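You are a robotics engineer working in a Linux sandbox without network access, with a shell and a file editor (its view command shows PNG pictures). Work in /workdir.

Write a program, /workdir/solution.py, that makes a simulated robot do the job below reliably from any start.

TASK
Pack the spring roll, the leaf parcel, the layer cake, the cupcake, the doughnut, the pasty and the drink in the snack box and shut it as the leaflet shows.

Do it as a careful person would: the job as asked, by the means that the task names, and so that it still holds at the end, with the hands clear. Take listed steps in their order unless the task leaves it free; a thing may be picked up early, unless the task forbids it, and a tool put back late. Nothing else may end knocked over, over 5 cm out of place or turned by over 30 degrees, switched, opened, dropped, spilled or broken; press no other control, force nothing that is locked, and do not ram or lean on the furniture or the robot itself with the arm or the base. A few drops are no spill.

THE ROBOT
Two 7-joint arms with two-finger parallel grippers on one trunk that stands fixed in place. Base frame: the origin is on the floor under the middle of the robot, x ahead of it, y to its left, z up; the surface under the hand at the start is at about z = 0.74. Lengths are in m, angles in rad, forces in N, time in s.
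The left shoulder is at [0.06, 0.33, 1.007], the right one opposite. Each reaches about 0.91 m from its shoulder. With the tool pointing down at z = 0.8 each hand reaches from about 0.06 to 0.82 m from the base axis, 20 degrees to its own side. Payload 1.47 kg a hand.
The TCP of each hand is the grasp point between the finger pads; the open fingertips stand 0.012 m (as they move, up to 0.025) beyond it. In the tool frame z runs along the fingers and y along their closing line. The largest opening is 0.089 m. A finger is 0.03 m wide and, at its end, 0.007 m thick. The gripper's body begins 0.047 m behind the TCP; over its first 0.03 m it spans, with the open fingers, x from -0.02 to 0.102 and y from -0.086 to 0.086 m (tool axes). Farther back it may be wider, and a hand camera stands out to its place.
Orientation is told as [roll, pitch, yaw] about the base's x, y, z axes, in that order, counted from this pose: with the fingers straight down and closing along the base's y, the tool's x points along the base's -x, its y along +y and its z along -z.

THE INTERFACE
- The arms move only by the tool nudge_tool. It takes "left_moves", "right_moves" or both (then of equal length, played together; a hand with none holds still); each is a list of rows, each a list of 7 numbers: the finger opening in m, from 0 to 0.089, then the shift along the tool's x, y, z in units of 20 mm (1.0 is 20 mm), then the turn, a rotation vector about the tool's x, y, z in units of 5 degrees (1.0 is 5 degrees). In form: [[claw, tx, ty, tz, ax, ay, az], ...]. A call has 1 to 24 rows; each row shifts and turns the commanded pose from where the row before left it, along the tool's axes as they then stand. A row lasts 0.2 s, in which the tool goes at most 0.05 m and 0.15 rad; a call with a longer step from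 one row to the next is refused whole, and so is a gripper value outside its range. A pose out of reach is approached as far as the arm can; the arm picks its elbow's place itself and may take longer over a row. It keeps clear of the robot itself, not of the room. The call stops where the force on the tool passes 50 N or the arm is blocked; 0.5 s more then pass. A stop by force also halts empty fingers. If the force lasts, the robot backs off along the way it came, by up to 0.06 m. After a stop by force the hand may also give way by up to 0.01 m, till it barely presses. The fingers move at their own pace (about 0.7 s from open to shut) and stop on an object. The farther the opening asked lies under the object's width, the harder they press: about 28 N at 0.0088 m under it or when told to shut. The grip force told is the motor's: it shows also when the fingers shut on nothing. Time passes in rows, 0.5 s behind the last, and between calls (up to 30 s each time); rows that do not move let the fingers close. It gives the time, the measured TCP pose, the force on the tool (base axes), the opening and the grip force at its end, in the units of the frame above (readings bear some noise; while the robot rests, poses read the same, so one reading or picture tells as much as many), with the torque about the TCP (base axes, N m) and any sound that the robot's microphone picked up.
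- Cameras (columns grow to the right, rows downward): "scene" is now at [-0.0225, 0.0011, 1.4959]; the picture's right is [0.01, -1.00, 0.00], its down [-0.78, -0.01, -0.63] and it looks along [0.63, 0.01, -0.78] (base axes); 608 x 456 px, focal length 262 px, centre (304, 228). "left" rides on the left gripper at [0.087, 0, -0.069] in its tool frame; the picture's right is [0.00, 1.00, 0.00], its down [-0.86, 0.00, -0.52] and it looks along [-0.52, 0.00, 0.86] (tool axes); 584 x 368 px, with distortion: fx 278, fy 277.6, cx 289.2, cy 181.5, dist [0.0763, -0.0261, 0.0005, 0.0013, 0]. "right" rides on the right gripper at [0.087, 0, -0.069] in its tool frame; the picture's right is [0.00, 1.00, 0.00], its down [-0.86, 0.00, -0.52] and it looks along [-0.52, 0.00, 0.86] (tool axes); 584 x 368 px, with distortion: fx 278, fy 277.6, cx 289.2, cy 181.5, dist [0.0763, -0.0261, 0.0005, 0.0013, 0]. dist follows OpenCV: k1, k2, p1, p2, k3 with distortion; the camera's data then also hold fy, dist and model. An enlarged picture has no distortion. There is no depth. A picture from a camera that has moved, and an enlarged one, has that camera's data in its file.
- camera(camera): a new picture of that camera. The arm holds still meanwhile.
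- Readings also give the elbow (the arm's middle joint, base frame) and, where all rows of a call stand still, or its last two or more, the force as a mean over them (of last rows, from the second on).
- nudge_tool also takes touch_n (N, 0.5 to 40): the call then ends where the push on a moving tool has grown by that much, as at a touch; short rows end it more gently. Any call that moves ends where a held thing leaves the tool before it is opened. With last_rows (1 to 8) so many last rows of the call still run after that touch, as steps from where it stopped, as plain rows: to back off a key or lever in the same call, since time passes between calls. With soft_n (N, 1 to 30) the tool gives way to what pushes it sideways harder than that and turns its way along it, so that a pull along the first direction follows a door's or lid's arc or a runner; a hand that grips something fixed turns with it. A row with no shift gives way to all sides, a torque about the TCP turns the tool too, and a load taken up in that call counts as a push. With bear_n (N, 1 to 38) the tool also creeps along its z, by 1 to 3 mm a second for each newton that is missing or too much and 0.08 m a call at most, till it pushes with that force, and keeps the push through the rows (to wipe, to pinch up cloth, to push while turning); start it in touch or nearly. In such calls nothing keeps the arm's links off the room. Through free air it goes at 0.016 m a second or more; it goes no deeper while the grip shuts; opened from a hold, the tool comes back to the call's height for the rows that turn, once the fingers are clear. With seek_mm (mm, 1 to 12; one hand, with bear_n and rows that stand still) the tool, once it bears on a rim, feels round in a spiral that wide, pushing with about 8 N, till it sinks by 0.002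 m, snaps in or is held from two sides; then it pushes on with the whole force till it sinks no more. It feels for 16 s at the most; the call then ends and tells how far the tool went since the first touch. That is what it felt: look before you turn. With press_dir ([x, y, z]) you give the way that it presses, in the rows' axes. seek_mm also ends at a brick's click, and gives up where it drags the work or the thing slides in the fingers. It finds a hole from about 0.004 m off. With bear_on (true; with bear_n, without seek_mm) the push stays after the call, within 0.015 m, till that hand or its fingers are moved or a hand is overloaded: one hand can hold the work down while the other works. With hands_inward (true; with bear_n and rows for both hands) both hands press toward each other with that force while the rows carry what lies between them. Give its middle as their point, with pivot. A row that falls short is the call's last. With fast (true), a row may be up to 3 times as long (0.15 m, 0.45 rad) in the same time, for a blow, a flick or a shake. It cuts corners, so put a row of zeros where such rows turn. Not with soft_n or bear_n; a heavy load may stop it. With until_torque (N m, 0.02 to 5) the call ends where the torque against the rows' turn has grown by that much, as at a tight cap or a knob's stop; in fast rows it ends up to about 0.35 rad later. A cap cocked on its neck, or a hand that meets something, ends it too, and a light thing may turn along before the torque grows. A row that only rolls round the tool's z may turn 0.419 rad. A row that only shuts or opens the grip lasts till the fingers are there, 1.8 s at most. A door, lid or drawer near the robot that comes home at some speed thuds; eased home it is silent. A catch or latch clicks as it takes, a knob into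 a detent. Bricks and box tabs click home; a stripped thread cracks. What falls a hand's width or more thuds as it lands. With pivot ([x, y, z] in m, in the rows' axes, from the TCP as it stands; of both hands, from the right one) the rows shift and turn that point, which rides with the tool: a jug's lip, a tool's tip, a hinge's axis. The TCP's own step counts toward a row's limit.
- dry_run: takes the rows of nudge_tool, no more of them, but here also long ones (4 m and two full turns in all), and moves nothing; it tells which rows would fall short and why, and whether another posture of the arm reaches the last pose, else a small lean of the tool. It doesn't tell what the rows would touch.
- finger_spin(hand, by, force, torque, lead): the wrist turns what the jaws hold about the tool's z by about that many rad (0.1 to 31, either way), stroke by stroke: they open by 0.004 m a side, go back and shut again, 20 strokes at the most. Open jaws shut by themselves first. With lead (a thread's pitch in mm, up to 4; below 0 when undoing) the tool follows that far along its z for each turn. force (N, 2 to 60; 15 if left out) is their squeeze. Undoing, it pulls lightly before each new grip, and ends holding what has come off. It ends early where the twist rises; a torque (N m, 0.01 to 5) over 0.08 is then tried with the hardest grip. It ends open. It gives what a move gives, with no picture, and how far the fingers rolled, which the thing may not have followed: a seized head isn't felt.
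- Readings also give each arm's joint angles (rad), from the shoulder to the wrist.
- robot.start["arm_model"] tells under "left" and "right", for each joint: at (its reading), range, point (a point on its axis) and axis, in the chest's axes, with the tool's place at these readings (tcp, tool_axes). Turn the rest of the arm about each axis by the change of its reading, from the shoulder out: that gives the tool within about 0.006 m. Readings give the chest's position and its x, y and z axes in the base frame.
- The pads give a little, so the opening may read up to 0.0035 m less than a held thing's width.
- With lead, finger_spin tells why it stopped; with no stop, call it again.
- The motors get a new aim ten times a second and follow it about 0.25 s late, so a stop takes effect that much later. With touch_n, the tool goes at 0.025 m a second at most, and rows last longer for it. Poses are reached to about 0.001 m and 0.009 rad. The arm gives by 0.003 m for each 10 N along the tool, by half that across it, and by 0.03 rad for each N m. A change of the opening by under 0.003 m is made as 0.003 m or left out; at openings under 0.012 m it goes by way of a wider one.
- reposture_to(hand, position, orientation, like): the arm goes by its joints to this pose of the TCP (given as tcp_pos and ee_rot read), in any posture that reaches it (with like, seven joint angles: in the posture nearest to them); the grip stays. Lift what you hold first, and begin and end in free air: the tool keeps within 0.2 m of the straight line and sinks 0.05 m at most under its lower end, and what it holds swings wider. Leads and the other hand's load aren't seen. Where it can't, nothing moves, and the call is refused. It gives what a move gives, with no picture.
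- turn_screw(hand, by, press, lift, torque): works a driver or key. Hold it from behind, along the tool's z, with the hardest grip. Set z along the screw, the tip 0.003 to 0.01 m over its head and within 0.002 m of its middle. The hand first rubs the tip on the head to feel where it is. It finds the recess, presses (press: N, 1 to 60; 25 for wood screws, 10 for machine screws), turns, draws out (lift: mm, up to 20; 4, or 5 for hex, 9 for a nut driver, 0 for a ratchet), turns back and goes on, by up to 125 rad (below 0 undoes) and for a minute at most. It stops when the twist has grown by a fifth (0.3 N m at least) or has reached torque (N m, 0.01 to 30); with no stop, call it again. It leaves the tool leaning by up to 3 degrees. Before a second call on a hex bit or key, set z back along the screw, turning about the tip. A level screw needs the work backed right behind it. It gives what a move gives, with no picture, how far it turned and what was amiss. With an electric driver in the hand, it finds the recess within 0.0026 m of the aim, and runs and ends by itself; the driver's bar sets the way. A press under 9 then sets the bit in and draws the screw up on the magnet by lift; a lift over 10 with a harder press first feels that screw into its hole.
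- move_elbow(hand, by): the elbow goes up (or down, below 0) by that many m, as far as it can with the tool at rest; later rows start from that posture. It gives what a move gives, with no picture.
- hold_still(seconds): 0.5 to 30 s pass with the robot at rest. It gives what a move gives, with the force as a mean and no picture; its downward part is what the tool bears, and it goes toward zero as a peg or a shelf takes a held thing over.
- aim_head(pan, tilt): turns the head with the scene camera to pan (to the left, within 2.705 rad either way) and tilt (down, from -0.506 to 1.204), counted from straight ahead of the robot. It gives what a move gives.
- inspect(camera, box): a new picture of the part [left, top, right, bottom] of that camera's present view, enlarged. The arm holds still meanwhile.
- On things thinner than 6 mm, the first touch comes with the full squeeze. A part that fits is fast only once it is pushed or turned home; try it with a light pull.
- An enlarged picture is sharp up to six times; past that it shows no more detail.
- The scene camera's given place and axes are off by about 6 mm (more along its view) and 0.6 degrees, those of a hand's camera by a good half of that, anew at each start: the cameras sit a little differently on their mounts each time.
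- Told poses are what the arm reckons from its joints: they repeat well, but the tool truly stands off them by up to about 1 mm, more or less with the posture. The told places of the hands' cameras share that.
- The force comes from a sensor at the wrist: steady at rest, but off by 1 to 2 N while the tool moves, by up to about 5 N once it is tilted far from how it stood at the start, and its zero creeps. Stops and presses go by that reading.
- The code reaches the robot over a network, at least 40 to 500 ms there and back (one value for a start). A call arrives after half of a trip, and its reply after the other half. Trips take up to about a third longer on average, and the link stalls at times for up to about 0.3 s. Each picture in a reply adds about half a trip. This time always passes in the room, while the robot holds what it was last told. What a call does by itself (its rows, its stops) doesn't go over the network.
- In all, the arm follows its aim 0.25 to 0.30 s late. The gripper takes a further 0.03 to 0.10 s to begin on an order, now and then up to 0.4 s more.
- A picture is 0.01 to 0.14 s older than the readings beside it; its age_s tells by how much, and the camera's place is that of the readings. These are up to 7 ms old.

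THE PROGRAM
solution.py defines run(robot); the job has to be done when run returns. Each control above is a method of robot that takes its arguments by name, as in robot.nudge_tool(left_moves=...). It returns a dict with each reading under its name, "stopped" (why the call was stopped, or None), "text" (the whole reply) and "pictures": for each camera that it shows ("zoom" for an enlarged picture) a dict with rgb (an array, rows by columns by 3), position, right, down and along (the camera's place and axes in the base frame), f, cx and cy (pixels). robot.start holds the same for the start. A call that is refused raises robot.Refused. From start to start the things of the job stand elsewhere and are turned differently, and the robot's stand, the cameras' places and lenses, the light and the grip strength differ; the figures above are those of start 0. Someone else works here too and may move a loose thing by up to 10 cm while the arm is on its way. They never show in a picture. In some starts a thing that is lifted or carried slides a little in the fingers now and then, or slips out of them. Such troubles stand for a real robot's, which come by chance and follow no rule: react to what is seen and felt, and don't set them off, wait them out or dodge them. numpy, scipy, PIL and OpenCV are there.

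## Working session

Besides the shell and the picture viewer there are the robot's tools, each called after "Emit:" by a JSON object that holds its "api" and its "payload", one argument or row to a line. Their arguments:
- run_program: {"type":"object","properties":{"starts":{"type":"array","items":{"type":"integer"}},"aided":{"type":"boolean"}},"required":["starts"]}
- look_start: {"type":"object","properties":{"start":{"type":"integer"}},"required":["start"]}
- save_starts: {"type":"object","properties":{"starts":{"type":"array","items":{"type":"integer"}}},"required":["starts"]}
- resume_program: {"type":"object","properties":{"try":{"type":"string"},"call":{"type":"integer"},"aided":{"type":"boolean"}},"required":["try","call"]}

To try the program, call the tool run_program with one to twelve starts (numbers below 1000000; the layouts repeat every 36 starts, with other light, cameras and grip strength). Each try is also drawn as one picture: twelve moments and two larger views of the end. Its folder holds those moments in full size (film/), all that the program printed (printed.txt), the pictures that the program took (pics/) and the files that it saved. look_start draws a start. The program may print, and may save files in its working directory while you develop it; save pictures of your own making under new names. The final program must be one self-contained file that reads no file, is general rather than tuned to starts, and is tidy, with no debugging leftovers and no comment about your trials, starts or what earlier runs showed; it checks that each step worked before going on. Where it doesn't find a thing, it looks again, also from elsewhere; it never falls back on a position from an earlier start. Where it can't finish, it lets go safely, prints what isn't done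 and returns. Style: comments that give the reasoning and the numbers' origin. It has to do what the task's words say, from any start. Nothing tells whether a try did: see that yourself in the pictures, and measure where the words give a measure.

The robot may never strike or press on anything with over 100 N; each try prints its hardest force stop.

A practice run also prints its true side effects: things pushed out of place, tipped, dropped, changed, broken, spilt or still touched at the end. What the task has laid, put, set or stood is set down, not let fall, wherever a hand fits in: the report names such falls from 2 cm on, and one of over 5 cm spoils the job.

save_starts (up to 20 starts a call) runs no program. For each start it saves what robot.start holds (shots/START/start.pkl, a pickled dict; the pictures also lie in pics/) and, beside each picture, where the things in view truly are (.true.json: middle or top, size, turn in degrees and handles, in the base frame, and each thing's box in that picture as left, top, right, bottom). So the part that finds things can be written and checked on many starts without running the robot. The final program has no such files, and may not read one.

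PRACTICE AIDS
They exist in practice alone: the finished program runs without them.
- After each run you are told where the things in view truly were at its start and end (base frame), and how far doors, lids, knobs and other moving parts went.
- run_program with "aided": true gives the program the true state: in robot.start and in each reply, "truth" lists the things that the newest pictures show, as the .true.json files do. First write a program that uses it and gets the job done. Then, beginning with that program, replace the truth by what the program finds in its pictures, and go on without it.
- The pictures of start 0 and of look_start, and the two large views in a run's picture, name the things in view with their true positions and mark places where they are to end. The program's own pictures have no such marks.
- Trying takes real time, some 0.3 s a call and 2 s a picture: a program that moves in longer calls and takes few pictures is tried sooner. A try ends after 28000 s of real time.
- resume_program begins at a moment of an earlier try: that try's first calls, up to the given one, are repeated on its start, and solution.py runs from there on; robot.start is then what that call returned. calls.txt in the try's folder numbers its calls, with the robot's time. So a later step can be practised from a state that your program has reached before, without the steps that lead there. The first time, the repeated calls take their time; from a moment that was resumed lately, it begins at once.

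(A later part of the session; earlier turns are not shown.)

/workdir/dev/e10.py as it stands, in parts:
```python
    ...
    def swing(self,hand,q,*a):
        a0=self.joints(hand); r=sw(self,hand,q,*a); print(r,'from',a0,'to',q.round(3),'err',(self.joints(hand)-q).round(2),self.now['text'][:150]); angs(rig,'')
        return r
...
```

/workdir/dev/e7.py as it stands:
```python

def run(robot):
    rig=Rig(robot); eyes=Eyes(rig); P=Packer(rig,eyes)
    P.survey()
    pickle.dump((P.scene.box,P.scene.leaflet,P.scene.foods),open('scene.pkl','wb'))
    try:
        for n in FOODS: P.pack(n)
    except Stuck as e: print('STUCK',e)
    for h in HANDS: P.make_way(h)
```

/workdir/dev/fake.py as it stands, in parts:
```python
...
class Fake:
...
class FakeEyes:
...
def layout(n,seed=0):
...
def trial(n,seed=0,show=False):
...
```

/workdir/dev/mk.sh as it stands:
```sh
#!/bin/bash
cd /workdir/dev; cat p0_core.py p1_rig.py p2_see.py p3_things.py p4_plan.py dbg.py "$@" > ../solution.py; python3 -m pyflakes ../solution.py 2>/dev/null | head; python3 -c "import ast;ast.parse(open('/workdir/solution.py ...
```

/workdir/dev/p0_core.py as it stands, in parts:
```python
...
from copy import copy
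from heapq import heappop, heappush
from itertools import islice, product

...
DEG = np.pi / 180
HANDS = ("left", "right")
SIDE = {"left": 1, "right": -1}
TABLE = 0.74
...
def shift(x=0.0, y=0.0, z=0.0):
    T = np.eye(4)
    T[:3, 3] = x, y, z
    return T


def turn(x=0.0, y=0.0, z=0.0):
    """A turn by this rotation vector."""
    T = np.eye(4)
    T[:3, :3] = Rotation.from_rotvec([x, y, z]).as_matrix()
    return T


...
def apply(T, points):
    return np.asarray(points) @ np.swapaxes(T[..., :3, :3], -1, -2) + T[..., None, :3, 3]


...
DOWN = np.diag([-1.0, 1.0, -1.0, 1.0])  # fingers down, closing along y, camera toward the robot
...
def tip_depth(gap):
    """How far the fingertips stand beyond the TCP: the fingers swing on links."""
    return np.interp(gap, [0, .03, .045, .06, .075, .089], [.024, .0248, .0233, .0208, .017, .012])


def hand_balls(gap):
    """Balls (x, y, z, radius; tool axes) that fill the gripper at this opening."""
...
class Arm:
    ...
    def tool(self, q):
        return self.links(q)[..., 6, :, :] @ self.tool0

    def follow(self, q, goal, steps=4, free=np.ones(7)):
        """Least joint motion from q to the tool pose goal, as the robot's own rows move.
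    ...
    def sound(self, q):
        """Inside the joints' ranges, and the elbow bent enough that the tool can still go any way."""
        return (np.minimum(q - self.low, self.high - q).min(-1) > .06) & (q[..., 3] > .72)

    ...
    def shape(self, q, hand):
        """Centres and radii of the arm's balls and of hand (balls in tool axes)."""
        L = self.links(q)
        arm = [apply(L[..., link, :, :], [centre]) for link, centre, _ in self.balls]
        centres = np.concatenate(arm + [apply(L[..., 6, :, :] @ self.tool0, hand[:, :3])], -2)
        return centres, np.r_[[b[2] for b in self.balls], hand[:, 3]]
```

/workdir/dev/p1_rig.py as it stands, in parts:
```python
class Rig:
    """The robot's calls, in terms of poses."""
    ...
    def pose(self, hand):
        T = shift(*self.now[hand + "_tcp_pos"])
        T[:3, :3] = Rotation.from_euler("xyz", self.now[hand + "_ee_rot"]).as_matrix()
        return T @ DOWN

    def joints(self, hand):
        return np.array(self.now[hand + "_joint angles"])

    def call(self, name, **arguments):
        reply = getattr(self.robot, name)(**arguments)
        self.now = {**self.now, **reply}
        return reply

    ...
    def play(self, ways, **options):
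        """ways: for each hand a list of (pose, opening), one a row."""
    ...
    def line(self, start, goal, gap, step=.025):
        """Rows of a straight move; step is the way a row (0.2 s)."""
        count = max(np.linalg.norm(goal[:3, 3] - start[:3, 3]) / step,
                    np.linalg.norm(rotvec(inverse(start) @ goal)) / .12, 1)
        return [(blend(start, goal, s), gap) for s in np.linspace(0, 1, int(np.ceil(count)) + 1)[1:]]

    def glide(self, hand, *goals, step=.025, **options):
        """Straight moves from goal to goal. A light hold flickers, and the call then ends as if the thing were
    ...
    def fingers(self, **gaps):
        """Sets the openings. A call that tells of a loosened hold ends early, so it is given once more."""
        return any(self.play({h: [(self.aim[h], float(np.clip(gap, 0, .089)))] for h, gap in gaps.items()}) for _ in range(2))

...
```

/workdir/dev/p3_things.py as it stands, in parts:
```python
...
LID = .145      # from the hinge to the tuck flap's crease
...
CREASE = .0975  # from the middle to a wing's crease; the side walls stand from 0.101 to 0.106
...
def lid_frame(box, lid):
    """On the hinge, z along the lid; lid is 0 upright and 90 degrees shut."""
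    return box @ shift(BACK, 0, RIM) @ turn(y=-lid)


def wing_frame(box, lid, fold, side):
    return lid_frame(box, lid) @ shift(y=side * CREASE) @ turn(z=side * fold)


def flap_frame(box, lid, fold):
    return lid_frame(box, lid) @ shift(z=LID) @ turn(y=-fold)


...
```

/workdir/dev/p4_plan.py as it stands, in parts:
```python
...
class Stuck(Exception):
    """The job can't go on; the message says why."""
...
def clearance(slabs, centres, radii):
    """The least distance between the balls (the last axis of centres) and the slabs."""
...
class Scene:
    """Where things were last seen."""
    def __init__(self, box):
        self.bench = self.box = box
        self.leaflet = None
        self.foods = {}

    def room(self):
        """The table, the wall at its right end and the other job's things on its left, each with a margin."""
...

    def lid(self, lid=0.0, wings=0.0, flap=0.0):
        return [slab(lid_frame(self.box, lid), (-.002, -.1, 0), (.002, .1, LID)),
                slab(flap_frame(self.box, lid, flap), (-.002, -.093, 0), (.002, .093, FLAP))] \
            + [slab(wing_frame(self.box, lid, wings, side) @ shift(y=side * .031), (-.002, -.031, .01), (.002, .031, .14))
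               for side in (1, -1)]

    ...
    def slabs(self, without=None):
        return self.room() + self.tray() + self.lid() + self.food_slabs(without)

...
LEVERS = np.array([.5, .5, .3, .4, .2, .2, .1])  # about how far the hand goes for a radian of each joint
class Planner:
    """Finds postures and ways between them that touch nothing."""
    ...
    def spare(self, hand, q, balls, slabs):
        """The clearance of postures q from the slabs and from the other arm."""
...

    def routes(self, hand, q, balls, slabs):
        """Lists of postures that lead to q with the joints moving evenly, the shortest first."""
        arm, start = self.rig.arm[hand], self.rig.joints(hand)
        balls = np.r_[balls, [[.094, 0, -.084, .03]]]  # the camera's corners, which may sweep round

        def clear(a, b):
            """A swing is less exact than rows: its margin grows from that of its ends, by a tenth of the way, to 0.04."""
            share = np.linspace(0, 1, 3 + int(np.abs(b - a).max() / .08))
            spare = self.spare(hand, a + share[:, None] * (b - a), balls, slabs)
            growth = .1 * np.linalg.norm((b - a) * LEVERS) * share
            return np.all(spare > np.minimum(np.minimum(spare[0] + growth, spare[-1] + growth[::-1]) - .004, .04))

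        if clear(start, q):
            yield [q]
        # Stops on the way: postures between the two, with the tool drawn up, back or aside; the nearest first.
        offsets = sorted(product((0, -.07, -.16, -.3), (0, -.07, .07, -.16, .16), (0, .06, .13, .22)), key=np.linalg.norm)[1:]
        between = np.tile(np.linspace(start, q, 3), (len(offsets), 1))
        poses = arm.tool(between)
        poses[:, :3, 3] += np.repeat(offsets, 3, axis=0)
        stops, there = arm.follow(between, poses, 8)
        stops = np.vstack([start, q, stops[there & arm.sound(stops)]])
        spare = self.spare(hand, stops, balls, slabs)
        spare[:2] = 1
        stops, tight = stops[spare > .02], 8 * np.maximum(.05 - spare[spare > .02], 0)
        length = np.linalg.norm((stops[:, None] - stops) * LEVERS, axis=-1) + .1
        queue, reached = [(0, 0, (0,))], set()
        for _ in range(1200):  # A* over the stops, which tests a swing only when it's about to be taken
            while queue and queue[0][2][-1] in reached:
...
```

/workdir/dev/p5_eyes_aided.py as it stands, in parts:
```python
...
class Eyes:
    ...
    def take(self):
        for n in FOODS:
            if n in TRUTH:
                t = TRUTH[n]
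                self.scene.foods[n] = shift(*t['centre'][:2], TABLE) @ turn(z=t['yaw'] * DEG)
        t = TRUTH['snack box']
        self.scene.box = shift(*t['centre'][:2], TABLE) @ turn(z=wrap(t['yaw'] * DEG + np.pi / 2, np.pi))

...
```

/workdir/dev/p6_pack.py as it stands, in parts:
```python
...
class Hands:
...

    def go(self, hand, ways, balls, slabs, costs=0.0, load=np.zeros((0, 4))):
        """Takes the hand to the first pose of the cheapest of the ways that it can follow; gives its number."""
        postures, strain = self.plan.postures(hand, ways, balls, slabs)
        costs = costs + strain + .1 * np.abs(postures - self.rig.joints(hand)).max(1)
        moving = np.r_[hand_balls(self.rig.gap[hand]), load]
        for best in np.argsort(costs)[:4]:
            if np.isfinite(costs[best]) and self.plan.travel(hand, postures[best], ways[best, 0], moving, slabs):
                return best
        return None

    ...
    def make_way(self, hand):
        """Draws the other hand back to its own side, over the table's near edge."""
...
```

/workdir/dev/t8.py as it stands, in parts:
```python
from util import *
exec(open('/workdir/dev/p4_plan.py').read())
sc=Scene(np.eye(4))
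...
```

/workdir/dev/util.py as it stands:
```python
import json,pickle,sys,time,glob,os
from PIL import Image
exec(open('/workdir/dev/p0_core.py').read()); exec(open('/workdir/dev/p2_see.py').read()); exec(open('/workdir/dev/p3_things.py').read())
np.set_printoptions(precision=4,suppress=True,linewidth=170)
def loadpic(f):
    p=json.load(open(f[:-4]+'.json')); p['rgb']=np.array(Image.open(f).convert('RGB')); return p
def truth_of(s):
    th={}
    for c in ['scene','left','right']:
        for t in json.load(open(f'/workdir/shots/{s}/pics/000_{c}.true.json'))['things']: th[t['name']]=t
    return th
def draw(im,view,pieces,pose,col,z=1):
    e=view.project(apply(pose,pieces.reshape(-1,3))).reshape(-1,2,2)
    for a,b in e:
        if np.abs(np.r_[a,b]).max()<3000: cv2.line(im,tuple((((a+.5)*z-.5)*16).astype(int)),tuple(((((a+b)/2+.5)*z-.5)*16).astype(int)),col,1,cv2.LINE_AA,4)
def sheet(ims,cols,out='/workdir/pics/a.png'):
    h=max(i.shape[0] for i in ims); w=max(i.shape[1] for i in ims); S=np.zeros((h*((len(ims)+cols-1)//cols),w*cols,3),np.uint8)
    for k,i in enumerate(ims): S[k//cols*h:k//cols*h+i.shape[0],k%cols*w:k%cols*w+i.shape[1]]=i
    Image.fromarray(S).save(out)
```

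```bash
cd /workdir/dev; cat > t10.py <<'E'
from fake import *
tr=Planner.travel
def travel(s,hand,q,goal,balls,slabs):
    r=tr(s,hand,q,goal,balls,slabs)
    if not r:
        a=s.rig.joints(hand); o=HANDS[hand=='left']; b2=np.r_[balls, [[.094, 0, -.084, .03]]]
        c,rad=s.rig.arm[hand].shape(np.array([a,q]),b2)
        print('FAIL',hand,a.round(2),q.round(2),'tcp',s.rig.pose(hand)[:3,3].round(2),goal[:3,3].round(2),'spare',s.spare(hand,np.array([a,q]),b2,slabs).round(3),clearance(slabs,c,rad).round(3),'other',s.rig.pose(o)[:3,3].round(2),s.rig.joints(o).round(2),file=sys.stderr)
    return r
Planner.travel=travel
for n in eval(sys.argv[1]): trial(n,0,len(sys.argv)>2)
E
python3 t10.py "[9,32,12]" & python3 t10.py "[35]"; python3 t10.py "[24]" 1 | grep -B3 -A3 "no push"; wait
```

```text
9 STUCK no route to cupcake [0.16, -0.1] t 155 calls 75 cpu 6 room 1 staged 0 nopush 0 !! 0
32 STUCK no route to layer cake [0.17, -0.13] t 111 calls 55 cpu 7 room 1 staged 0 nopush 0 !! 0
35 STUCK no route to cupcake [0.17, -0.03] t 223 calls 110 cpu 25 room 3 staged 1 nopush 0 !! 0
12 STUCK nowhere to put cupcake [0.11, 0.23] t 212 calls 101 cpu 21 room 2 staged 1 nopush 0 !! 0
   pushed([ 0  0 12  0]) to [ 0.046 -0.03 ] [ 0.046 -0.03 ] -15 tilt None box [-0.04 -0.12] 0.0 t 193
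doughnut right 1.2 0.0 True
   gap 49.5 w 49.5 [2.0];   set [-0.003  0.009] -105 tilt None box [-0.04 -0.12] 0.0 t 221
  no push [0.036, 0.004, 0.004]
pasty room [-0.2  -0.12] []
  wall 0.0 2.0
  box off [0. 0.] 0.0FAIL right [ 0.34  0.75  0.62  1.35 -0.56  1.36 -2.11] [ 0.34  0.98  0.    0.89  0.    1.27 -1.45] tcp [0.52 0.06 0.87] [ 0.72 -0.09  0.85] spare [0.041 0.03 ] [0.041 0.03 ] other [0.33 0.32 1.02] [ 0.04 -0.73  0.    2.51  0.    1.37 -2.32]
FAIL right [ 0.34  0.24  0.01  2.04 -0.1   0.7  -2.73] [-0.27  0.94  0.7   1.2  -0.62  1.03 -2.98] tcp [ 0.58 -0.15  0.88] [ 0.76 -0.22  0.85] spare [0.055 0.017] [0.055 0.017] other [0.33 0.32 1.02] [ 0.04 -0.73  0.    2.51 -0.    1.37 -2.32]
FAIL right [ 0.61  0.3   0.02  1.91 -0.01  0.94 -2.5 ] [ 0.21  1.03  0.35  0.88 -0.16  1.18  2.14] tcp [ 0.49 -0.01  0.88] [ 0.72 -0.04  0.85] spare [0.033 0.037] [0.033 0.037] other [0.33 0.32 1.02] [ 0.04 -0.73  0.    2.51 -0.    1.37 -2.32]
FAIL left [0.13 0.9  0.   1.13 0.27 1.35 0.79] [0.83 0.1  0.   2.25 0.48 0.84 1.29] tcp [0.67 0.19 0.82] [ 0.32 -0.05  0.87] spare [0.032 0.082] [0.032 0.082] other [ 0.33 -0.32  1.02] [ 0.04 -0.73  0.    2.51  0.    1.37 -0.75]
FAIL left [0.13 0.9  0.   1.13 0.27 1.35 0.79] [ 0.88 -0.    0.    2.41  0.52  0.59  1.77] tcp [0.67 0.19 0.82] [ 0.32 -0.05  0.87] spare [0.032 0.094] [0.032 0.094] other [ 0.33 -0.32  1.02] [ 0.04 -0.73  0.    2.51  0.    1.37 -0.75]
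FAIL left [0.13 0.9  0.   1.13 0.27 1.35 0.79] [ 0.75 -0.01  0.    2.37  0.47  0.85  1.21] tcp [0.67 0.19 0.82] [0.32 0.   0.87] spare [0.032 0.082] [0.032 0.082] other [ 0.33 -0.32  1.02] [ 0.04 -0.73  0.    2.51  0.    1.37 -0.75]
FAIL left [0.13 0.9  0.   1.13 0.27 1.35 0.79] [ 0.24  0.38  0.7   1.92 -0.03  1.2   0.69] tcp [0.67 0.19 0.82] [ 0.32 -0.05  0.87] spare [0.032 0.089] [0.032 0.09 ] other [ 0.33 -0.32  1.02] [ 0.04 -0.73  0.    2.51  0.    1.37 -0.75]
```

```bash
cd /workdir/dev; python3 - <<'E'
s=open('p4_plan.py').read()
a=s.index("        # Stops on the way:"); b=s.index("        stops, there = arm.follow(between")
s=s[:a]+'''        # Stops on the way: postures between the two, with the tool drawn up, back or aside.
        chance = np.random.default_rng(0)
        between = start + chance.choice([0, 0, .5, 1, 1], (900, 1)) * (q - start)
        poses = arm.tool(between)
        poses[:, :3, 3] += chance.uniform([-.35, -.35, 0], [.08, .35, .3], (900, 3)) * chance.uniform(.15, 1, (900, 1))
'''+s[b:]
open('p4_plan.py','w').write(s)
E
python3 t10.py "[9,32,12]" & python3 t10.py "[35]"; python3 t10.py "[24]" 1 | grep -A13 "no push"; wait
```

```text
9 STUCK nowhere to put spring roll [0.05, -0.18] t 30 calls 17 cpu 5 room 1 staged 0 nopush 0 !! 0
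35 STUCK nowhere to put spring roll [0.06, -0.18] t 33 calls 18 cpu 6 room 1 staged 0 nopush 0 !! 0
32 STUCK no route to leaf parcel [0.05, -0.25] t 40 calls 21 cpu 3 room 0 staged 0 nopush 0 !! 0
12 STUCK no route to spring roll [0.13, -0.09] t 45 calls 24 cpu 11 room 2 staged 0 nopush 0 !! 0
  no push [0.036, 0.004, 0.004]
pasty room [-0.2  -0.12] []
  wall 0.0 2.0
  box off [0. 0.] 0.0
pasty right 2.3 0.2 False
   gap 30.6 w 30.6 [2.0];pasty left 2.2 0.0 False
   gap 30.6 w 30.6 [2.0];pasty left 2.2 0.0 False
   gap 30.6 w 30.6 [2.0];pasty left 2.2 0.0 False
   gap 30.6 w 30.6 [2.0];pasty left 2.2 0.0 False
   gap 30.6 w 30.6 [2.0];pasty left 2.2 0.0 False
   gap 30.6 w 30.6 [2.0];pasty left 2.2 0.0 False
   gap 30.6 w 30.6 [2.0];
24 STUCK pasty [0.17, -0.05] t 395 calls 197 cpu 23 room 2 staged 7 nopush 1 !! 0FAIL right [ 0.29  0.5  -0.    1.82  0.    0.82 -1.73] [ 0.29  0.82  0.7   1.29 -0.53  1.21 -2.13] tcp [ 0.6  -0.17  0.81] [0.54 0.11 0.87] spare [0.038 0.024] [0.038 0.024] other [0.33 0.32 1.02] [ 0.04 -0.73  0.    2.51  0.    1.37 -2.32]
FAIL right [ 0.28  0.54  0.    1.76  0.    0.84 -1.77] [ 0.19  0.72  0.7   1.46 -0.49  1.14 -2.17] tcp [ 0.62 -0.17  0.81] [0.54 0.07 0.87] spare [0.018 0.024] [0.018 0.024] other [0.33 0.32 1.02] [ 0.04 -0.73  0.    2.51 -0.    1.37 -1.53]
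FAIL right [ 0.29  0.45  0.14  1.76  0.17  0.86 -2.84] [-0.01  0.52  0.    1.67 -0.    0.96 -2.56] tcp [ 0.59 -0.06  0.87] [ 0.65 -0.34  0.85] spare [0.024 0.012] [0.024 0.012] other [0.33 0.32 1.02] [ 0.04 -0.73  0.    2.51 -0.    1.37 -2.32]
FAIL right [ 0.56  0.28  0.07  1.93 -0.02  0.93 -2.51] [ 0.31  0.74  0.    1.3  -0.    1.1  -1.54] tcp [ 0.49 -0.02  0.89] [ 0.68 -0.13  0.85] spare [0.033 0.035] [0.033 0.035] other [0.33 0.32 1.02] [ 0.04 -0.73  0.    2.51  0.    1.37 -2.32]
```

```bash
cd /workdir/dev; python3 - <<'E'
s=open('p4_plan.py').read()
a=s.index("    def routes(self"); b=s.index("    def travel(")
s=s[:a]+'''    def routes(self, hand, q, balls, slabs, margin):
        """Lists of postures that lead to q with the joints moving evenly from one to the next. A swing is less
        exact than rows, so its clearance has to grow from that of the two ends up to margin, over 0.4 m."""
        arm, start = self.rig.arm[hand], self.rig.joints(hand)
        balls = np.r_[balls, [[.094, 0, -.084, .03]]]  # the camera's corners, which may sweep round
        ends = np.array([start, q])
        least = self.spare(hand, ends, balls, slabs) - .004

        def length(a, b):
            return np.linalg.norm((b - a) * LEVERS, axis=-1)

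        def extend(a, b):
            """The last clear posture on the way from a to b, and whether that is b."""
            way = np.linspace(a, b, 3 + int(np.abs(b - a).max() / .08))
            need = np.minimum((least + margin * length(way[:, None], ends) / .4).min(1), margin)
            clear = self.spare(hand, way, balls, slabs) > need
            return way[max(np.argmin(np.r_[clear, False]) - 1, 0)], clear.all()

        def shorten(route):
            if len(route) == 1:
                return []
            far = next(i for i in range(len(route) - 1, 0, -1) if i == 1 or extend(route[0], route[i])[1])
            return [route[far]] + shorten(route[far:])

        if extend(start, q)[1]:
            yield [q]
        # Else two trees grow from the ends, toward postures between them with the tool drawn up, back or aside.
        chance = np.random.default_rng(0)
        between = start + chance.choice([0, 0, .5, 1, 1], (900, 1)) * (q - start)
        poses = arm.tool(between)
        poses[:, :3, 3] += chance.uniform([-.35, -.35, 0], [.08, .35, .3], (900, 3)) * np.linspace(.3, 1, 900)[:, None] ** .5
        stops, there = arm.follow(between, poses, 8)
        trees = [[[start]], [[q]]]
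        for stop in stops[there & arm.sound(stops)]:
            branches = []
            for tree in trees:
                branch = tree[length(np.array([branch[-1] for branch in tree]), stop).argmin()]
                stop, met = extend(branch[-1], stop)
                branches.append(branch + [stop])
                tree.append(branches[-1])
            if met:
                route = branches[0] + branches[1][-2::-1]
                yield shorten(route if route[0] is start else route[::-1])
            trees.reverse()

    def travel(self, hand, q, goal, balls, slabs):
        """Takes the hand to posture q (tool pose goal); the robot may refuse a way, then the next is tried."""
        for margin in (.04, .04, .025, .025):
            before = self.rig.joints(hand)
            found = self.routes(hand, q, balls, slabs, margin)
            routes = list(islice(found, 1))
            if routes and len(routes[0]) > 1:
                routes += islice(found, 6)
                routes.sort(key=lambda route: (np.linalg.norm(np.diff([before] + route, axis=0) * LEVERS, axis=1) + .1).sum())
            for route in chain(routes, islice(found, 6)):
                if all(self.rig.swing(hand, stop) for stop in route[:-1]) and self.rig.swing(hand, q, goal):
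                    return True
                if np.abs(self.rig.joints(hand) - before).max() > .01:
                    break
        return False
'''
open('p4_plan.py','w').write(s)
s=open('p0_core.py').read()
s=s.replace("from heapq import heappop, heappush\n","").replace("import islice","import chain, islice")
open('p0_core.py','w').write(s)
E
python3 t10.py "[9,32,12]" & python3 t10.py "[35,13,0]"; wait
```

```text
9 ok t 350 calls 167 cpu 32 room 2 staged 1 nopush 0 !! 0
35 ok t 375 calls 181 cpu 36 room 3 staged 1 nopush 0 !! 0
32 STUCK no route to layer cake [0.17, -0.13] t 111 calls 55 cpu 12 room 1 staged 0 nopush 0 !! 0
13 ok t 297 calls 145 cpu 10 room 0 staged 1 nopush 0 !! 0
0 ok t 359 calls 172 cpu 20 room 1 staged 2 nopush 0 !! 0
12 ok t 401 calls 191 cpu 48 room 2 staged 2 nopush 0 !! 0FAIL right [ 0.34  0.24  0.01  2.04 -0.1   0.7  -2.73] [-0.27  0.94  0.7   1.2  -0.62  1.03 -2.98] tcp [ 0.58 -0.15  0.88] [ 0.76 -0.22  0.85] spare [0.055 0.017] [0.055 0.017] other [0.33 0.32 1.02] [ 0.04 -0.73  0.    2.51 -0.    1.37 -2.32]
```

```bash
cd /workdir/dev; ./mk.sh p5_eyes_aided.py p6_pack.py e7.py
```

```text
(no output)
```

Emit:
{"api": "run_program", "payload": {
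  "starts": [13],
  "aided": true
}}

```text
start 13: the program ran to its end; ended at 289 s after 211 calls; force stops 0; side effects: none; picture: runs/027_start13/film.png
truly, at the start (base frame, m): spring roll middle [0.371, -0.185, 0.753], turned 52.0 degrees; snack box inside top [0.559, -0.04, 0.742], turned -90.0 degrees; leaf parcel middle [0.332, -0.297, 0.752], turned -12.0 degrees; layer cake middle [0.569, -0.237, 0.752], turned -27.0 degrees; cupcake middle [0.602, 0.13, 0.759], turned -55.0 degrees; doughnut middle [0.708, 0.122, 0.751], turned -118.0 degrees; pasty middle [0.51, 0.17, 0.75], turned -20.0 degrees; drink middle [0.748, 0.289, 0.76], turned 67.0 degrees; snack box middle [0.555, -0.04, 0.741], turned -90.0 degrees; snack box tuck flap middle [0.629, -0.04, 0.988], turned to 0.0 degrees (shut 90.0, open 0.0); snack box right lid wing middle [0.629, -0.164, 0.886], turned to 0.0 degrees (shut 90.0, open 0.0); snack box right wall top middle [0.555, -0.144, 0.811], turned to 90.0 degrees (shut 90.0, open 0.0); snack box left lid wing middle [0.628, 0.085, 0.886], turned to 0.0 degrees (shut 90.0, open 0.0); snack box lid middle [0.629, -0.04, 0.883], turned to 0.0 degrees (shut 90.0, open 0.0); snack box right front ear middle [0.515, -0.143, 0.774], turned to 89.6 degrees (shut 90.0, open 0.0); snack box left wall top middle [0.555, 0.064, 0.811], turned to 90.0 degrees (shut 90.0, open 0.0)
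truly, at the end (base frame, m): spring roll middle [0.537, 0.034, 0.755], turned -179.0 degrees; snack box inside top [0.559, -0.04, 0.742], turned -90.0 degrees; leaf parcel middle [0.591, -0.114, 0.754], turned 0.0 degrees; layer cake middle [0.52, -0.115, 0.754], turned 1.0 degrees; cupcake middle [0.598, -0.07, 0.761], turned 158.0 degrees; doughnut middle [0.596, -0.013, 0.753], turned -177.0 degrees; pasty middle [0.529, -0.021, 0.752], turned -180.0 degrees; drink middle [0.528, -0.069, 0.762], turned -15.0 degrees; snack box middle [0.555, -0.04, 0.741], turned -90.0 degrees; short teal divider middle [0.485, 0.455, 0.768], turned -90.0 degrees; long white divider middle [0.525, 0.455, 0.768], turned -90.0 degrees; snack box right wall top middle [0.555, -0.144, 0.811], turned to 89.9 degrees (shut 90.0, open 0.0); snack box right front ear middle [0.515, -0.143, 0.774], turned to 89.6 degrees (shut 90.0, open 0.0); divider rack middle [0.525, 0.455, 0.75], turned -90.0 degrees; snack box right lid wing middle [0.629, -0.164, 0.886], turned to -0.0 degrees (shut 90.0, open 0.0); long white divider middle [0.565, 0.455, 0.768], turned -90.0 degrees
truly, parts that move: snack box tuck flap turns from 90 (shut) to 0 (open) degrees: 0 at the start, 0 to 0 on the way, 0 at the end; snack box right lid wing turns from 90 (shut) to 0 (open) degrees: 0 at the start, 0 to 0 on the way, -0 at the end; snack box right wall top turns from 90 (shut) to 0 (open) degrees: 90 at the start, 89.9 to 90 on the way, 89.9 at the end; snack box left lid wing turns from 90 (shut) to 0 (open) degrees: 0 at the start, 0 to 0 on the way, 0 at the end; snack box lid turns from 90 (shut) to 0 (open) degrees: 0 at the start, 0 to 0 on the way, 0 at the end; snack box right front ear turns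 from 90 (shut) to 0 (open) degrees: 89.6 at the start, 89.6 to 89.6 on the way, 89.6 at the end; snack box left wall top turns from 90 (shut) to 0 (open) degrees: 90 at the start, 89.9 to 90 on the way, 89.9 at the end; snack box right outer wall turns from 90 (shut) to 0 (open) degrees: 89.6 at the start, 89.6 to 89.6 on the way, 89.6 at the end
leaflet [ 0.152 -0.35 ] 9.7 0.32
spring roll right 0.9 0.0 True
   gap 28.5 w 28.0 [3.1];   set [-0.018  0.017] 180 tilt 0 box [0. 0.] 0.0 t 32
   pushed([270   0   0  12]) to [-0.017  0.074] [-0.018  0.074] -179 tilt 0 box [0. 0.] 0.0 t 41
leaf parcel right 0.9 0.0 True
  moved late
leaf parcel right 0.8 0.0 True
   gap 29.1 w 29.6 [1.2];   set [ 0.004 -0.021] 0 tilt 0 box [0. 0.] 0.0 t 70
   pushed([0 0 0 0]) to [ 0.035 -0.02 ] [ 0.034 -0.02 ] 0 tilt 0 box [0. 0.] 0.0 t 78
   pushed([ 0 32 32  0]) to [ 0.035 -0.074] [ 0.036 -0.074] 0 tilt 0 box [0. 0.] 0.0 t 90
layer cake right 0.9 0.1 True
   gap 28.5 w 28.8 [1.7];  in hand [ 0.001 -0.002  0.   ] 0 1.4
   set [-0.036 -0.021] 0 tilt 0 box [0. 0.] 0.0 t 115
   pushed([90  0  0 12]) to [-0.035 -0.074] [-0.035 -0.075] 1 tilt 0 box [0. 0.] 0.0 t 125
cupcake left 2.6 0.6 False
   !! t=141 stopped in row 1 (left hand): the held thing left the tool
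   !! t=142 stopped in row 1 (left hand): the held thing left the tool
   gap 43.0 w 43.2 [0.8, 1.9, 1.6, 1.3];cupcake left 0.8 0.0 True
   gap 43.0 w 42.4 [2.1];   set [ 0.    -0.013] 166 tilt 0 box [0. 0.] 0.0 t 180
   pushed([ 0  0 12  0]) to [ 0.046 -0.03 ] [ 0.043 -0.03 ] 158 tilt 0 box [0. 0.] 0.0 t 189
doughnut left 1.2 0.0 True
   !! t=204 stopped in row 1 (left hand): the held thing left the tool
   !! t=205 stopped in row 1 (left hand): the held thing left the tool
   gap 49.5 w 50.4 [1.2];   set [-0.004  0.009] 180 tilt 0 box [0. 0.] 0.0 t 221
   pushed([0 0 0 0]) to [0.043 0.027] [0.041 0.027] -177 tilt 0 box [0. 0.] 0.0 t 230
pasty left 1.0 0.0 True
   !! t=243 stopped in row 1 (left hand): the held thing left the tool
   gap 30.6 w 31.2 [2.9];   set [-0.026  0.019] -180 tilt 0 box [0. 0.] 0.0 t 257
drink left 0.4 0.0 True
   gap 52.0 w 54.4 [17.7];   set [-0.027 -0.029] -15 tilt 0 box [0. 0.] 0.0 t 284
```

```bash
cd /workdir/dev; cat e5.py; tail -3 ../runs/027_start13/calls.txt; python3 - <<'E'
import pickle,numpy as np
box,leaf,foods=pickle.load(open('/workdir/runs/027_start13/scene.pkl','rb')); print(leaf.round(4).tolist())
E
```

```text
def best_posture(rig,h,way):
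    a=rig.arm[h]; best=None
    for sw in(-.6,-.3,0,.3,.6):
        q,ok=a.solve(way[0][None],sw); q=q0=q[0]; good=ok[0]; mx=0
        for T in way:
            q2,ok=a.follow(q,T); mx=max(mx,np.abs(q2-q).max()); q=q2; good&=ok&a.sound(q)
            mx=max(mx,.15+3*(.24-SIDE[h]*apply(a.links(q)[3],[a.point[3]])[0,1]))
        if good and (best is None or mx<best[0]): best=mx,q0
    return best[1]
def run(robot):
    rig=Rig(robot); c=TRUTH['snack box']['centre']; box=shift(c[0],c[1],TABLE); L=40
    rig.glide('right',shift(.42,-.28,1.08)@DOWN)
    for h in HANDS:
        sd=SIDE[h]
        way=[wing_grip(box,0,0,sd,.06)]+[wing_grip(box,0,f*DEG,sd) for f in range(0,96,5)]+[wing_grip(box,l*DEG,92*DEG,sd) for l in range(0,L+1,4)]
        rig.swing(h,best_posture(rig,h,way),way[0])
    rig.fingers(left=.03,right=.03)
    rig.play({h:[(wing_grip(box,0,0,SIDE[h],b),.03) for b in(.04,.02,0)] for h in HANDS})
    rig.fingers(left=0,right=0); angs(rig,'gripped')
    rig.play({h:[(wing_grip(box,0,f*DEG,SIDE[h]),0) for f in range(0,96,5)] for h in HANDS}); angs(rig,'folded')
    rig.play({h:[(wing_grip(box,l*DEG,94*DEG,SIDE[h]),0) for l in range(0,L+1,2)] for h in HANDS}); angs(rig,'lowered')
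    print(rig.joints('left'),rig.joints('right'))
    rig.fingers(left=.02); rig.glide('left',wing_grip(box,L*DEG,92*DEG,1,.06)); angs(rig,'left off',('scene','right'))
    way=[vee(box,L*DEG,0,1,up=.04)]+[vee(box,L*DEG,f*DEG,1) for f in range(0,109,6)]+[vee(box,l*DEG,108*DEG,1) for l in range(L,76,3)]
    rig.glide('left',shift(0,.05,.08)@rig.aim['left'])
    rig.swing('left',best_posture(rig,'left',way),way[0]); rig.fingers(left=.047); angs(rig,'above')
    rig.glide('left',way[1])
    rig.play({'left':[(vee(box,L*DEG,f*DEG,1),.047) for f in range(0,109,6)]}); angs(rig,'flap',('scene','right','left'))
    rig.fingers(right=.02); rig.glide('right',wing_grip(box,L*DEG,92*DEG,-1,.07)); angs(rig,'right off',('scene','right'))
    for a,b in((L,58),(58,66),(66,75)):
        rig.play({'left':[(vee(box,l*DEG,108*DEG,1),.047) for l in np.linspace(a,b,8)]}); angs(rig,'lid %d'%b,('scene','right'))
    rig.glide('left',rig.aim['left']@shift(z=-.06)); angs(rig,'free',('scene','right'))
    T=box@shift(-.05,0,.16)@turn(z=-90*DEG)@DOWN
    rig.glide('left',T); rig.fingers(left=.0)
    rig.glide('left',shift(z=-.16+.072+.024)@T,step=.005); angs(rig,'pressed',('scene','right'))
    rig.glide('left',T); angs(rig,'end',('scene','right','left')); rig.call('hold_still',seconds=10); angs(rig,'end')
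209 284.5 s camera
210 286.5 s reposture_to
211 288.5 s reposture_to
[[0.9856, -0.1688, 0.0, 0.7071], [0.1688, 0.9856, 0.0, -0.3895], [0.0, 0.0, 1.0, 0.74], [0.0, 0.0, 0.0, 1.0]]
```

```bash
cd /workdir/dev; python3 - <<'E'
s=open('p4_plan.py').read()
s=s.replace("        self.foods = {}\n","        self.foods = {}\n        self.folds = 0.0, 0.0, 0.0  # of the lid, its wings and its flap\n")
s=s.replace("    def lid(self, lid=0.0, wings=0.0, flap=0.0):\n","    def lid(self):\n        lid, wings, flap = self.folds\n")
open('p4_plan.py','w').write(s)
s=open('p6_pack.py').read()
s=s.replace('''costs=0.0, load=np.zeros((0, 4))):
        """Takes the hand to the first pose of the cheapest of the ways that it can follow; gives its number."""''','''costs=0.0, load=np.zeros((0, 4)), work=()):
        """Takes the hand to the first pose of the cheapest of the ways that it can follow; gives its number.
        work: more slabs, which the ways themselves may touch."""''')
s=s.replace("ways[best, 0], moving, slabs):","ways[best, 0], moving, [*slabs, *work]):")
open('p6_pack.py','w').write(s)
E
cat > p7_shut.py <<'E'


WINGS_IN = 94 * DEG   # a little past square, so that they pass inside the side walls
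LID_HALF = 40 * DEG   # the wings are caught behind the walls here, and the fingers that hold them are still clear
LID_REST = 45 * DEG   # where the lid rests on the lower finger while the flap is folded
FLAP_IN = 108 * DEG   # from 102 degrees on, the flap's tip swings inside the front wall
FORK, VEE = .08, .049  # the openings for holding the lid loosely and for folding the flap


def wing_pinch(box, lid, fold, side, back=0.0):
    """Holds a wing's top corner from above; the lean keeps the hands apart when both wings are folded."""
    return wing_frame(box, lid, fold, side) @ shift(0, side * .047, .133) @ turn(x=-side * 12 * DEG) \
        @ turn(z=side * 90 * DEG) @ DOWN @ shift(z=-back)


def lid_fork(box, side, slant, back=0.0):
    """Reaches in from the side, with one finger under the wing's long edge and the other over the lid."""
    return lid_frame(box, LID_REST) @ shift(FORK / 2 - .0625, side * CREASE, .108) @ turn(x=side * (90 * DEG + slant)) \
        @ turn(z=side * 90 * DEG) @ shift(z=.011 - tip_depth(FORK) - back)


def flap_vee(box, lid, fold, about, lift=0.0):
    """One fingertip on the flap's back, 0.042 from the crease. At FLAP_IN the other one lies as far from it on the lid."""
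    T = lid_frame(box, lid) @ turn(y=90 * DEG - FLAP_IN / 2)
    T[:3, 3] = apply(flap_frame(box, lid, fold), [(.001 + lift, 0, .042)])[0]
    return T @ shift(VEE / 2) @ turn(z=about) @ DOWN @ shift(z=-tip_depth(VEE))


def lid_press(box, lid, lean, gap, about):
    """The rear fingertip stays where flap_vee leaves it on the lid."""
    T = box @ turn(y=-lean)
    T[:3, 3] = apply(lid_frame(box, lid), [(.001, 0, LID - .042)])[0]
    return T @ shift(-gap / 2) @ turn(z=about) @ DOWN @ shift(z=-tip_depth(gap))


class Shutter(Hands):
    def fold_wings(self):
        rig, scene = self.rig, self.scene
        box = scene.box
        steps = [(0, fold) for fold in np.linspace(0, WINGS_IN, 20)] + [(lid, WINGS_IN) for lid in np.linspace(0, LID_HALF, 21)]
        rig.fingers(left=.03, right=.03)
        for hand in HANDS:
            way = [wing_pinch(box, 0, 0, SIDE[hand], .06)] + [wing_pinch(box, *step, SIDE[hand]) for step in steps[::4]]
            if self.go(hand, np.array([way]), hand_balls(0), scene.room(), work=scene.slabs()) is None:
                raise Stuck(f"the {hand} hand doesn't get to its wing")
        rig.play({hand: rig.line(rig.aim[hand], wing_pinch(box, 0, 0, SIDE[hand]), .03, .015) for hand in HANDS})
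        rig.fingers(left=0, right=0)
        print('pinch', [rig.now[h + '_width'] for h in HANDS])
        rig.play({hand: [(wing_pinch(box, *step, SIDE[hand]), 0) for step in steps] for hand in HANDS})
        scene.folds = LID_HALF, WINGS_IN, 0
        angs(rig, 'wings')

    def let_go_wing(self, hand):
        self.rig.fingers(**{hand: .03})
        self.rig.glide(hand, wing_pinch(self.scene.box, LID_HALF, WINGS_IN - 2 * DEG, SIDE[hand], .06))

    def tuck_flap(self, holder):
        rig, scene = self.rig, self.scene
        box, folder = scene.box, HANDS[holder == "left"]
        self.let_go_wing(holder)
        ways = np.array([[lid_fork(box, SIDE[holder], slant * DEG, back) for back in (.06, 0)] for slant in (0, 15, 30)])
        rig.fingers(**{holder: FORK})
        best = self.go(holder, ways, hand_balls(FORK), scene.room(), work=scene.slabs())
        if best is None:
            raise Stuck("no fork")
        fork = ways[best]
        print('fork', best)
        rig.glide(holder, fork[1], step=.015)
        angs(rig, 'fork', ('scene', holder))
        self.let_go_wing(folder)
        angs(rig, 'handed over', (holder,))

        def rows(about):
            lids = np.linspace(LID_REST, 72 * DEG, 18)
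            leans = np.linspace(lids[-1] - 90 * DEG + FLAP_IN / 2, 0, 8)
            gaps = np.linspace(VEE, .065, 4)
            return ([(flap_vee(box, LID_HALF, 0, about, lift), VEE) for lift in (.06, .04, .02, .01)]
                    + [(flap_vee(box, LID_REST, fold, about), VEE) for fold in np.linspace(0, FLAP_IN, 20)],
                    [(flap_vee(box, lid, FLAP_IN, about), VEE) for lid in lids]
                    + [(lid_press(box, lids[-1], lean, VEE, about), VEE) for lean in leans],
                    [(lid_press(box, lids[-1], 0, gap, about), gap) for gap in gaps]
                    + [(lid_press(box, lid, 0, gaps[-1], about), gaps[-1]) for lid in np.linspace(lids[-1], 90 * DEG, 12)])

        choices = [rows(about * DEG) for about in (90, -90)]
        ways = np.array([[T for T, _ in sum(choice, [])[::3]] for choice in choices])
        rig.fingers(**{folder: VEE})
        best = self.go(folder, ways, hand_balls(VEE), scene.room(), work=scene.slabs())
        if best is None:
            raise Stuck("no vee")
        print('vee', best)
        fold, lower, press = choices[best]
        for part in (fold[:5], fold[5:12], fold[12:18], fold[18:]):
            rig.play({folder: part})
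            angs(rig, 'fold', (holder,))
        rig.glide(holder, fork[0])
        angs(rig, 'fork out', (holder,))
        for part in (lower[:9], lower[9:18], lower[18:], press[:4], press[4:]):
            rig.play({folder: part})
            angs(rig, 'lower', (holder,))
        rig.glide(folder, shift(z=.08) @ rig.aim[folder])
        angs(rig, 'free', (holder, 'scene'))
        scene.folds = 90 * DEG, 90 * DEG, 90 * DEG
E
cat > e11.py <<'E'

def resumed(robot):
    rig=Rig(robot); rig.call('camera',camera='scene')
    eyes=Eyes.__new__(Eyes); eyes.rig=rig; eyes.scene=Scene(shift(.555,-.04,TABLE)); eyes.take(); eyes.log=[]; eyes.mount={k:np.eye(4) for k in HANDS+('scene',)}
    eyes.scene.leaflet=np.array([[0.9856, -0.1688, 0.0, 0.7071], [0.1688, 0.9856, 0.0, -0.3895], [0.0, 0.0, 1.0, 0.74], [0.0, 0.0, 0.0, 1.0]])
    return rig,eyes
def run(robot):
    rig,eyes=resumed(robot); S=Shutter(rig,eyes)
    S.fold_wings(); S.tuck_flap('left')
    rig.call('hold_still',seconds=10); angs(rig,'end')
E
cat > t11.py <<'E'
from fake import *
exec(open('p7_shut.py').read())
angs=lambda *a:None
for hold in HANDS:
  for x in(.48,.52,.555,.58,.605):
    row=[]
    for y in(-.14,-.1,-.05,0,.06):
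        R=Fake(13); rig=Rig(R); sc=layout(13); sc.foods={}; sc.bench=sc.box=shift(x,y,TABLE); sc.leaflet=sc.box@shift(.152,-.33)@turn(z=.17); S=Shutter(rig,FakeEyes(sc)); out=io.StringIO()
        with contextlib.redirect_stdout(out):
            try:
                for h in HANDS: S.make_way(h)
                S.fold_wings(); S.tuck_flap(hold); r='ok'
            except Stuck as e: r=str(e)[:16]
        o=out.getvalue(); row.append(r+' '+' '.join(l for l in o.split('\n') if l[:3] in('for','vee'))+' !!'*o.count('!!'))
    print(hold,x,' | '.join(row),flush=True)
E
python3 t11.py
```

```text
left 0.48 ok fork 1 vee 0 !! !! !! | ok fork 2 vee 1 | ok fork 2 vee 1 | ok fork 2 vee 1 | ok fork 2 vee 1
left 0.52 ok fork 2 vee 1 | ok fork 2 vee 1 | ok fork 2 vee 1 | ok fork 2 vee 0 | ok fork 2 vee 1
left 0.555 ok fork 2 vee 1 | ok fork 2 vee 1 | ok fork 2 vee 0 | ok fork 2 vee 0 | ok fork 2 vee 0
left 0.58 ok fork 2 vee 0 | ok fork 2 vee 0 | ok fork 2 vee 0 | ok fork 2 vee 0 | ok fork 2 vee 1
left 0.605 ok fork 2 vee 1 | ok fork 2 vee 1 | ok fork 2 vee 0 | ok fork 2 vee 0 | no vee fork 2
right 0.48 ok fork 0 vee 0 !! !! !! | ok fork 0 vee 0 | ok fork 0 vee 0 | ok fork 0 vee 0 | ok fork 0 vee 0
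right 0.52 ok fork 1 vee 0 | ok fork 0 vee 0 | ok fork 0 vee 0 | ok fork 0 vee 1 | ok fork 0 vee 0
right 0.555 no vee fork 1 | ok fork 1 vee 0 | ok fork 0 vee 1 | ok fork 0 vee 1 | ok fork 0 vee 1
right 0.58 no vee fork 2 | no vee fork 1 | ok fork 1 vee 1 | ok fork 1 vee 1 | ok fork 1 vee 1
right 0.605 no vee fork 2 | no vee fork 2 | no vee fork 1 | ok fork 1 vee 1 | ok fork 1 vee 1
```

```bash
cd /workdir/dev; ./mk.sh p5_eyes_aided.py p6_pack.py p7_shut.py e11.py
```

```text
(no output)
```

Emit:
{"api": "resume_program", "payload": {
  "try": "027_start13",
  "call": 211,
  "aided": true
}}

```text
start 13: the program ran to its end; ended at 372 s after 50 calls; force stops 0; side effects: none; picture: runs/028_start13/film.png
truly, at the start (base frame, m): spring roll middle [0.371, -0.185, 0.753], turned 52.0 degrees; snack box inside top [0.559, -0.04, 0.742], turned -90.0 degrees; leaf parcel middle [0.332, -0.297, 0.752], turned -12.0 degrees; layer cake middle [0.569, -0.237, 0.752], turned -27.0 degrees; cupcake middle [0.602, 0.13, 0.759], turned -55.0 degrees; doughnut middle [0.708, 0.122, 0.751], turned -118.0 degrees; pasty middle [0.51, 0.17, 0.75], turned -20.0 degrees; drink middle [0.748, 0.289, 0.76], turned 67.0 degrees; snack box middle [0.555, -0.04, 0.741], turned -90.0 degrees; snack box tuck flap middle [0.629, -0.04, 0.988], turned to 0.0 degrees (shut 90.0, open 0.0); snack box right lid wing middle [0.629, -0.164, 0.886], turned to 0.0 degrees (shut 90.0, open 0.0); snack box right wall top middle [0.555, -0.144, 0.811], turned to 90.0 degrees (shut 90.0, open 0.0); snack box left lid wing middle [0.628, 0.085, 0.886], turned to 0.0 degrees (shut 90.0, open 0.0); snack box lid middle [0.629, -0.04, 0.883], turned to 0.0 degrees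 (shut 90.0, open 0.0); snack box right front ear middle [0.515, -0.143, 0.774], turned to 89.6 degrees (shut 90.0, open 0.0); snack box left wall top middle [0.555, 0.064, 0.811], turned to 90.0 degrees (shut 90.0, open 0.0)
truly, at the end (base frame, m): spring roll middle [0.548, 0.033, 0.755], turned -179.0 degrees; pasty middle [0.537, -0.022, 0.752], turned 180.0 degrees; snack box middle [0.569, -0.041, 0.741], turned -90.0 degrees; snack box tuck flap middle [0.476, -0.041, 0.836], turned to 52.3 degrees (shut 90.0, open 0.0); snack box lid middle [0.572, -0.041, 0.832], turned to 71.6 degrees (shut 90.0, open 0.0); snack box left wall top middle [0.569, 0.063, 0.811], turned to 89.7 degrees (shut 90.0, open 0.0); snack box left lid wing middle [0.561, 0.057, 0.807], turned to 88.8 degrees (shut 90.0, open 0.0); snack box left front ear middle [0.529, 0.063, 0.774], turned to 89.6 degrees (shut 90.0, open 0.0); snack box front wall middle [0.495, -0.041, 0.776], turned to 90.5 degrees (shut 90.0, open 0.0); snack box left outer wall middle [0.569, 0.065, 0.776], turned to 89.6 degrees (shut 90.0, open 0.0); snack box right wall top middle [0.568, -0.145, 0.811], turned to 89.7 degrees (shut 90.0, open 0.0); snack box back wall middle [0.641, -0.041, 0.776], turned to 91.1 degrees (shut 90.0, open 0.0); short teal divider middle [0.485, 0.455, 0.768], turned -90.0 degrees; divider rack middle [0.525, 0.455, 0.75], turned -90.0 degrees; clear gift box lid middle [0.685, 0.455, 0.771], turned -90.0 degrees
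truly, parts that move: snack box tuck flap turns from 90 (shut) to 0 (open) degrees: 0 at the start, 0 to 97.9 on the way, 52.3 at the end; snack box right lid wing turns from 90 (shut) to 0 (open) degrees: 0 at the start, -0.1 to 94.7 on the way, 88.8 at the end; snack box right wall top turns from 90 (shut) to 0 (open) degrees: 90 at the start, 89.7 to 90 on the way, 89.7 at the end; snack box left lid wing turns from 90 (shut) to 0 (open) degrees: 0 at the start, -0.2 to 94.1 on the way, 88.8 at the end; snack box lid turns from 90 (shut) to 0 (open) degrees: 0 at the start, 0 to 87.6 on the way, 71.6 at the end; snack box right front ear turns from 90 (shut) to 0 (open) degrees: 89.6 at the start, 89.6 to 89.6 on the way, 89.6 at the end; snack box left wall top turns from 90 (shut) to 0 (open) degrees: 90 at the start, 89.7 to 90 on the way, 89.7 at the end; snack box right outer wall turns from 90 (shut) to 0 (open) degrees: 89.6 at the start, 89.6 to 89.6 on the way, 89.6 at the end
pinch [0.0019, 0.0019]
wings [lid 39.4] lid None flap 0.0 LW 94.1 RW 94.5 box [0.556, -0.04, 0.741] -90.0 0 F [0.1, -0.9, 0.9] [1.7, -1.5, -0.6]
fork 2
fork lid None flap None LW 87.4 RW 94.0 box [0.556, -0.04, 0.741] -90.0 0 F [-0.1, 0.5, -1.6] [1.1, 0.6, -0.7]
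handed over [lid 37.5] lid 36.0 flap 0.0 LW 87.1 RW None box [0.556, -0.04, 0.741] -90.0 0 F [0.7, 0.6, -1.4] [0.8, 0.7, -0.6]
vee 0
fold [lid 45.3] lid 43.9 flap 5.7 LW 88.1 RW None box [0.555, -0.039, 0.741] -90.0 0 F [-0.5, 0.2, -2.1] [1.5, 0.6, 0.3]
fold [lid 46.4] lid 45.4 flap 31.9 LW 88.2 RW None box [0.557, -0.04, 0.741] -91.0 0 F [-0.9, 0.3, -4.2] [0.4, 0.3, 2.5]
fold [lid 46.9] lid 45.5 flap 67.4 LW 88.2 RW None box [0.557, -0.04, 0.741] -91.0 0 F [-0.9, 0.3, -3.7] [0.0, 0.3, 2.7]
fold [lid 48.0] lid 47.4 flap 97.9 LW 88.2 RW None box [0.561, -0.04, 0.741] -91.0 0 F [-0.3, 0.1, -2.0] [-1.6, 1.0, 2.6]
fork out [lid 48.0] lid 47.4 flap 97.5 LW 88.2 RW 88.2 box [0.562, -0.041, 0.741] -91.0 0 F [0.1, 0.2, -2.0] [-1.2, -0.4, 1.6]
lower [lid 59.8] lid 59.1 flap 97.0 LW 88.5 RW 88.5 box [0.563, -0.041, 0.741] -91.0 0 F [0.1, 0.2, -2.1] [-0.9, 0.3, 0.9]
lower [lid 73.6] lid 72.3 flap 94.3 LW 88.8 RW 88.8 box [0.565, -0.041, 0.741] -91.0 0 F [0.2, 0.3, -2.2] [-0.5, 0.6, 0.2]
lower [lid 74.0] lid 72.6 flap 55.9 LW 88.8 RW 88.8 box [0.569, -0.041, 0.741] -90.0 0 F [-0.1, 0.0, -2.2] [0.8, 0.1, 0.3]
lower [lid 73.6] lid 72.3 flap 55.7 LW 88.8 RW 88.8 box [0.569, -0.041, 0.741] -90.0 0 F [0.0, 0.0, -2.2] [0.9, 0.1, 0.7]
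lower [lid 88.8] lid 87.6 flap 52.5 LW None RW None box [0.569, -0.041, 0.741] -90.0 0 F [-0.1, -0.1, -2.2] [0.3, 0.7, 3.1]
free [lid 72.7] lid 71.6 flap 52.3 LW 88.8 RW None box [0.569, -0.041, 0.741] -90.0 0 F [0.0, 0.0, -2.3] [0.3, 0.4, -0.5]
end [lid 72.7] lid 71.6 flap 52.3 LW 88.8 RW None box [0.569, -0.041, 0.741] -90.0 0 F [-0.3, 0.1, -2.3] [0.1, 0.2, -0.6]
```

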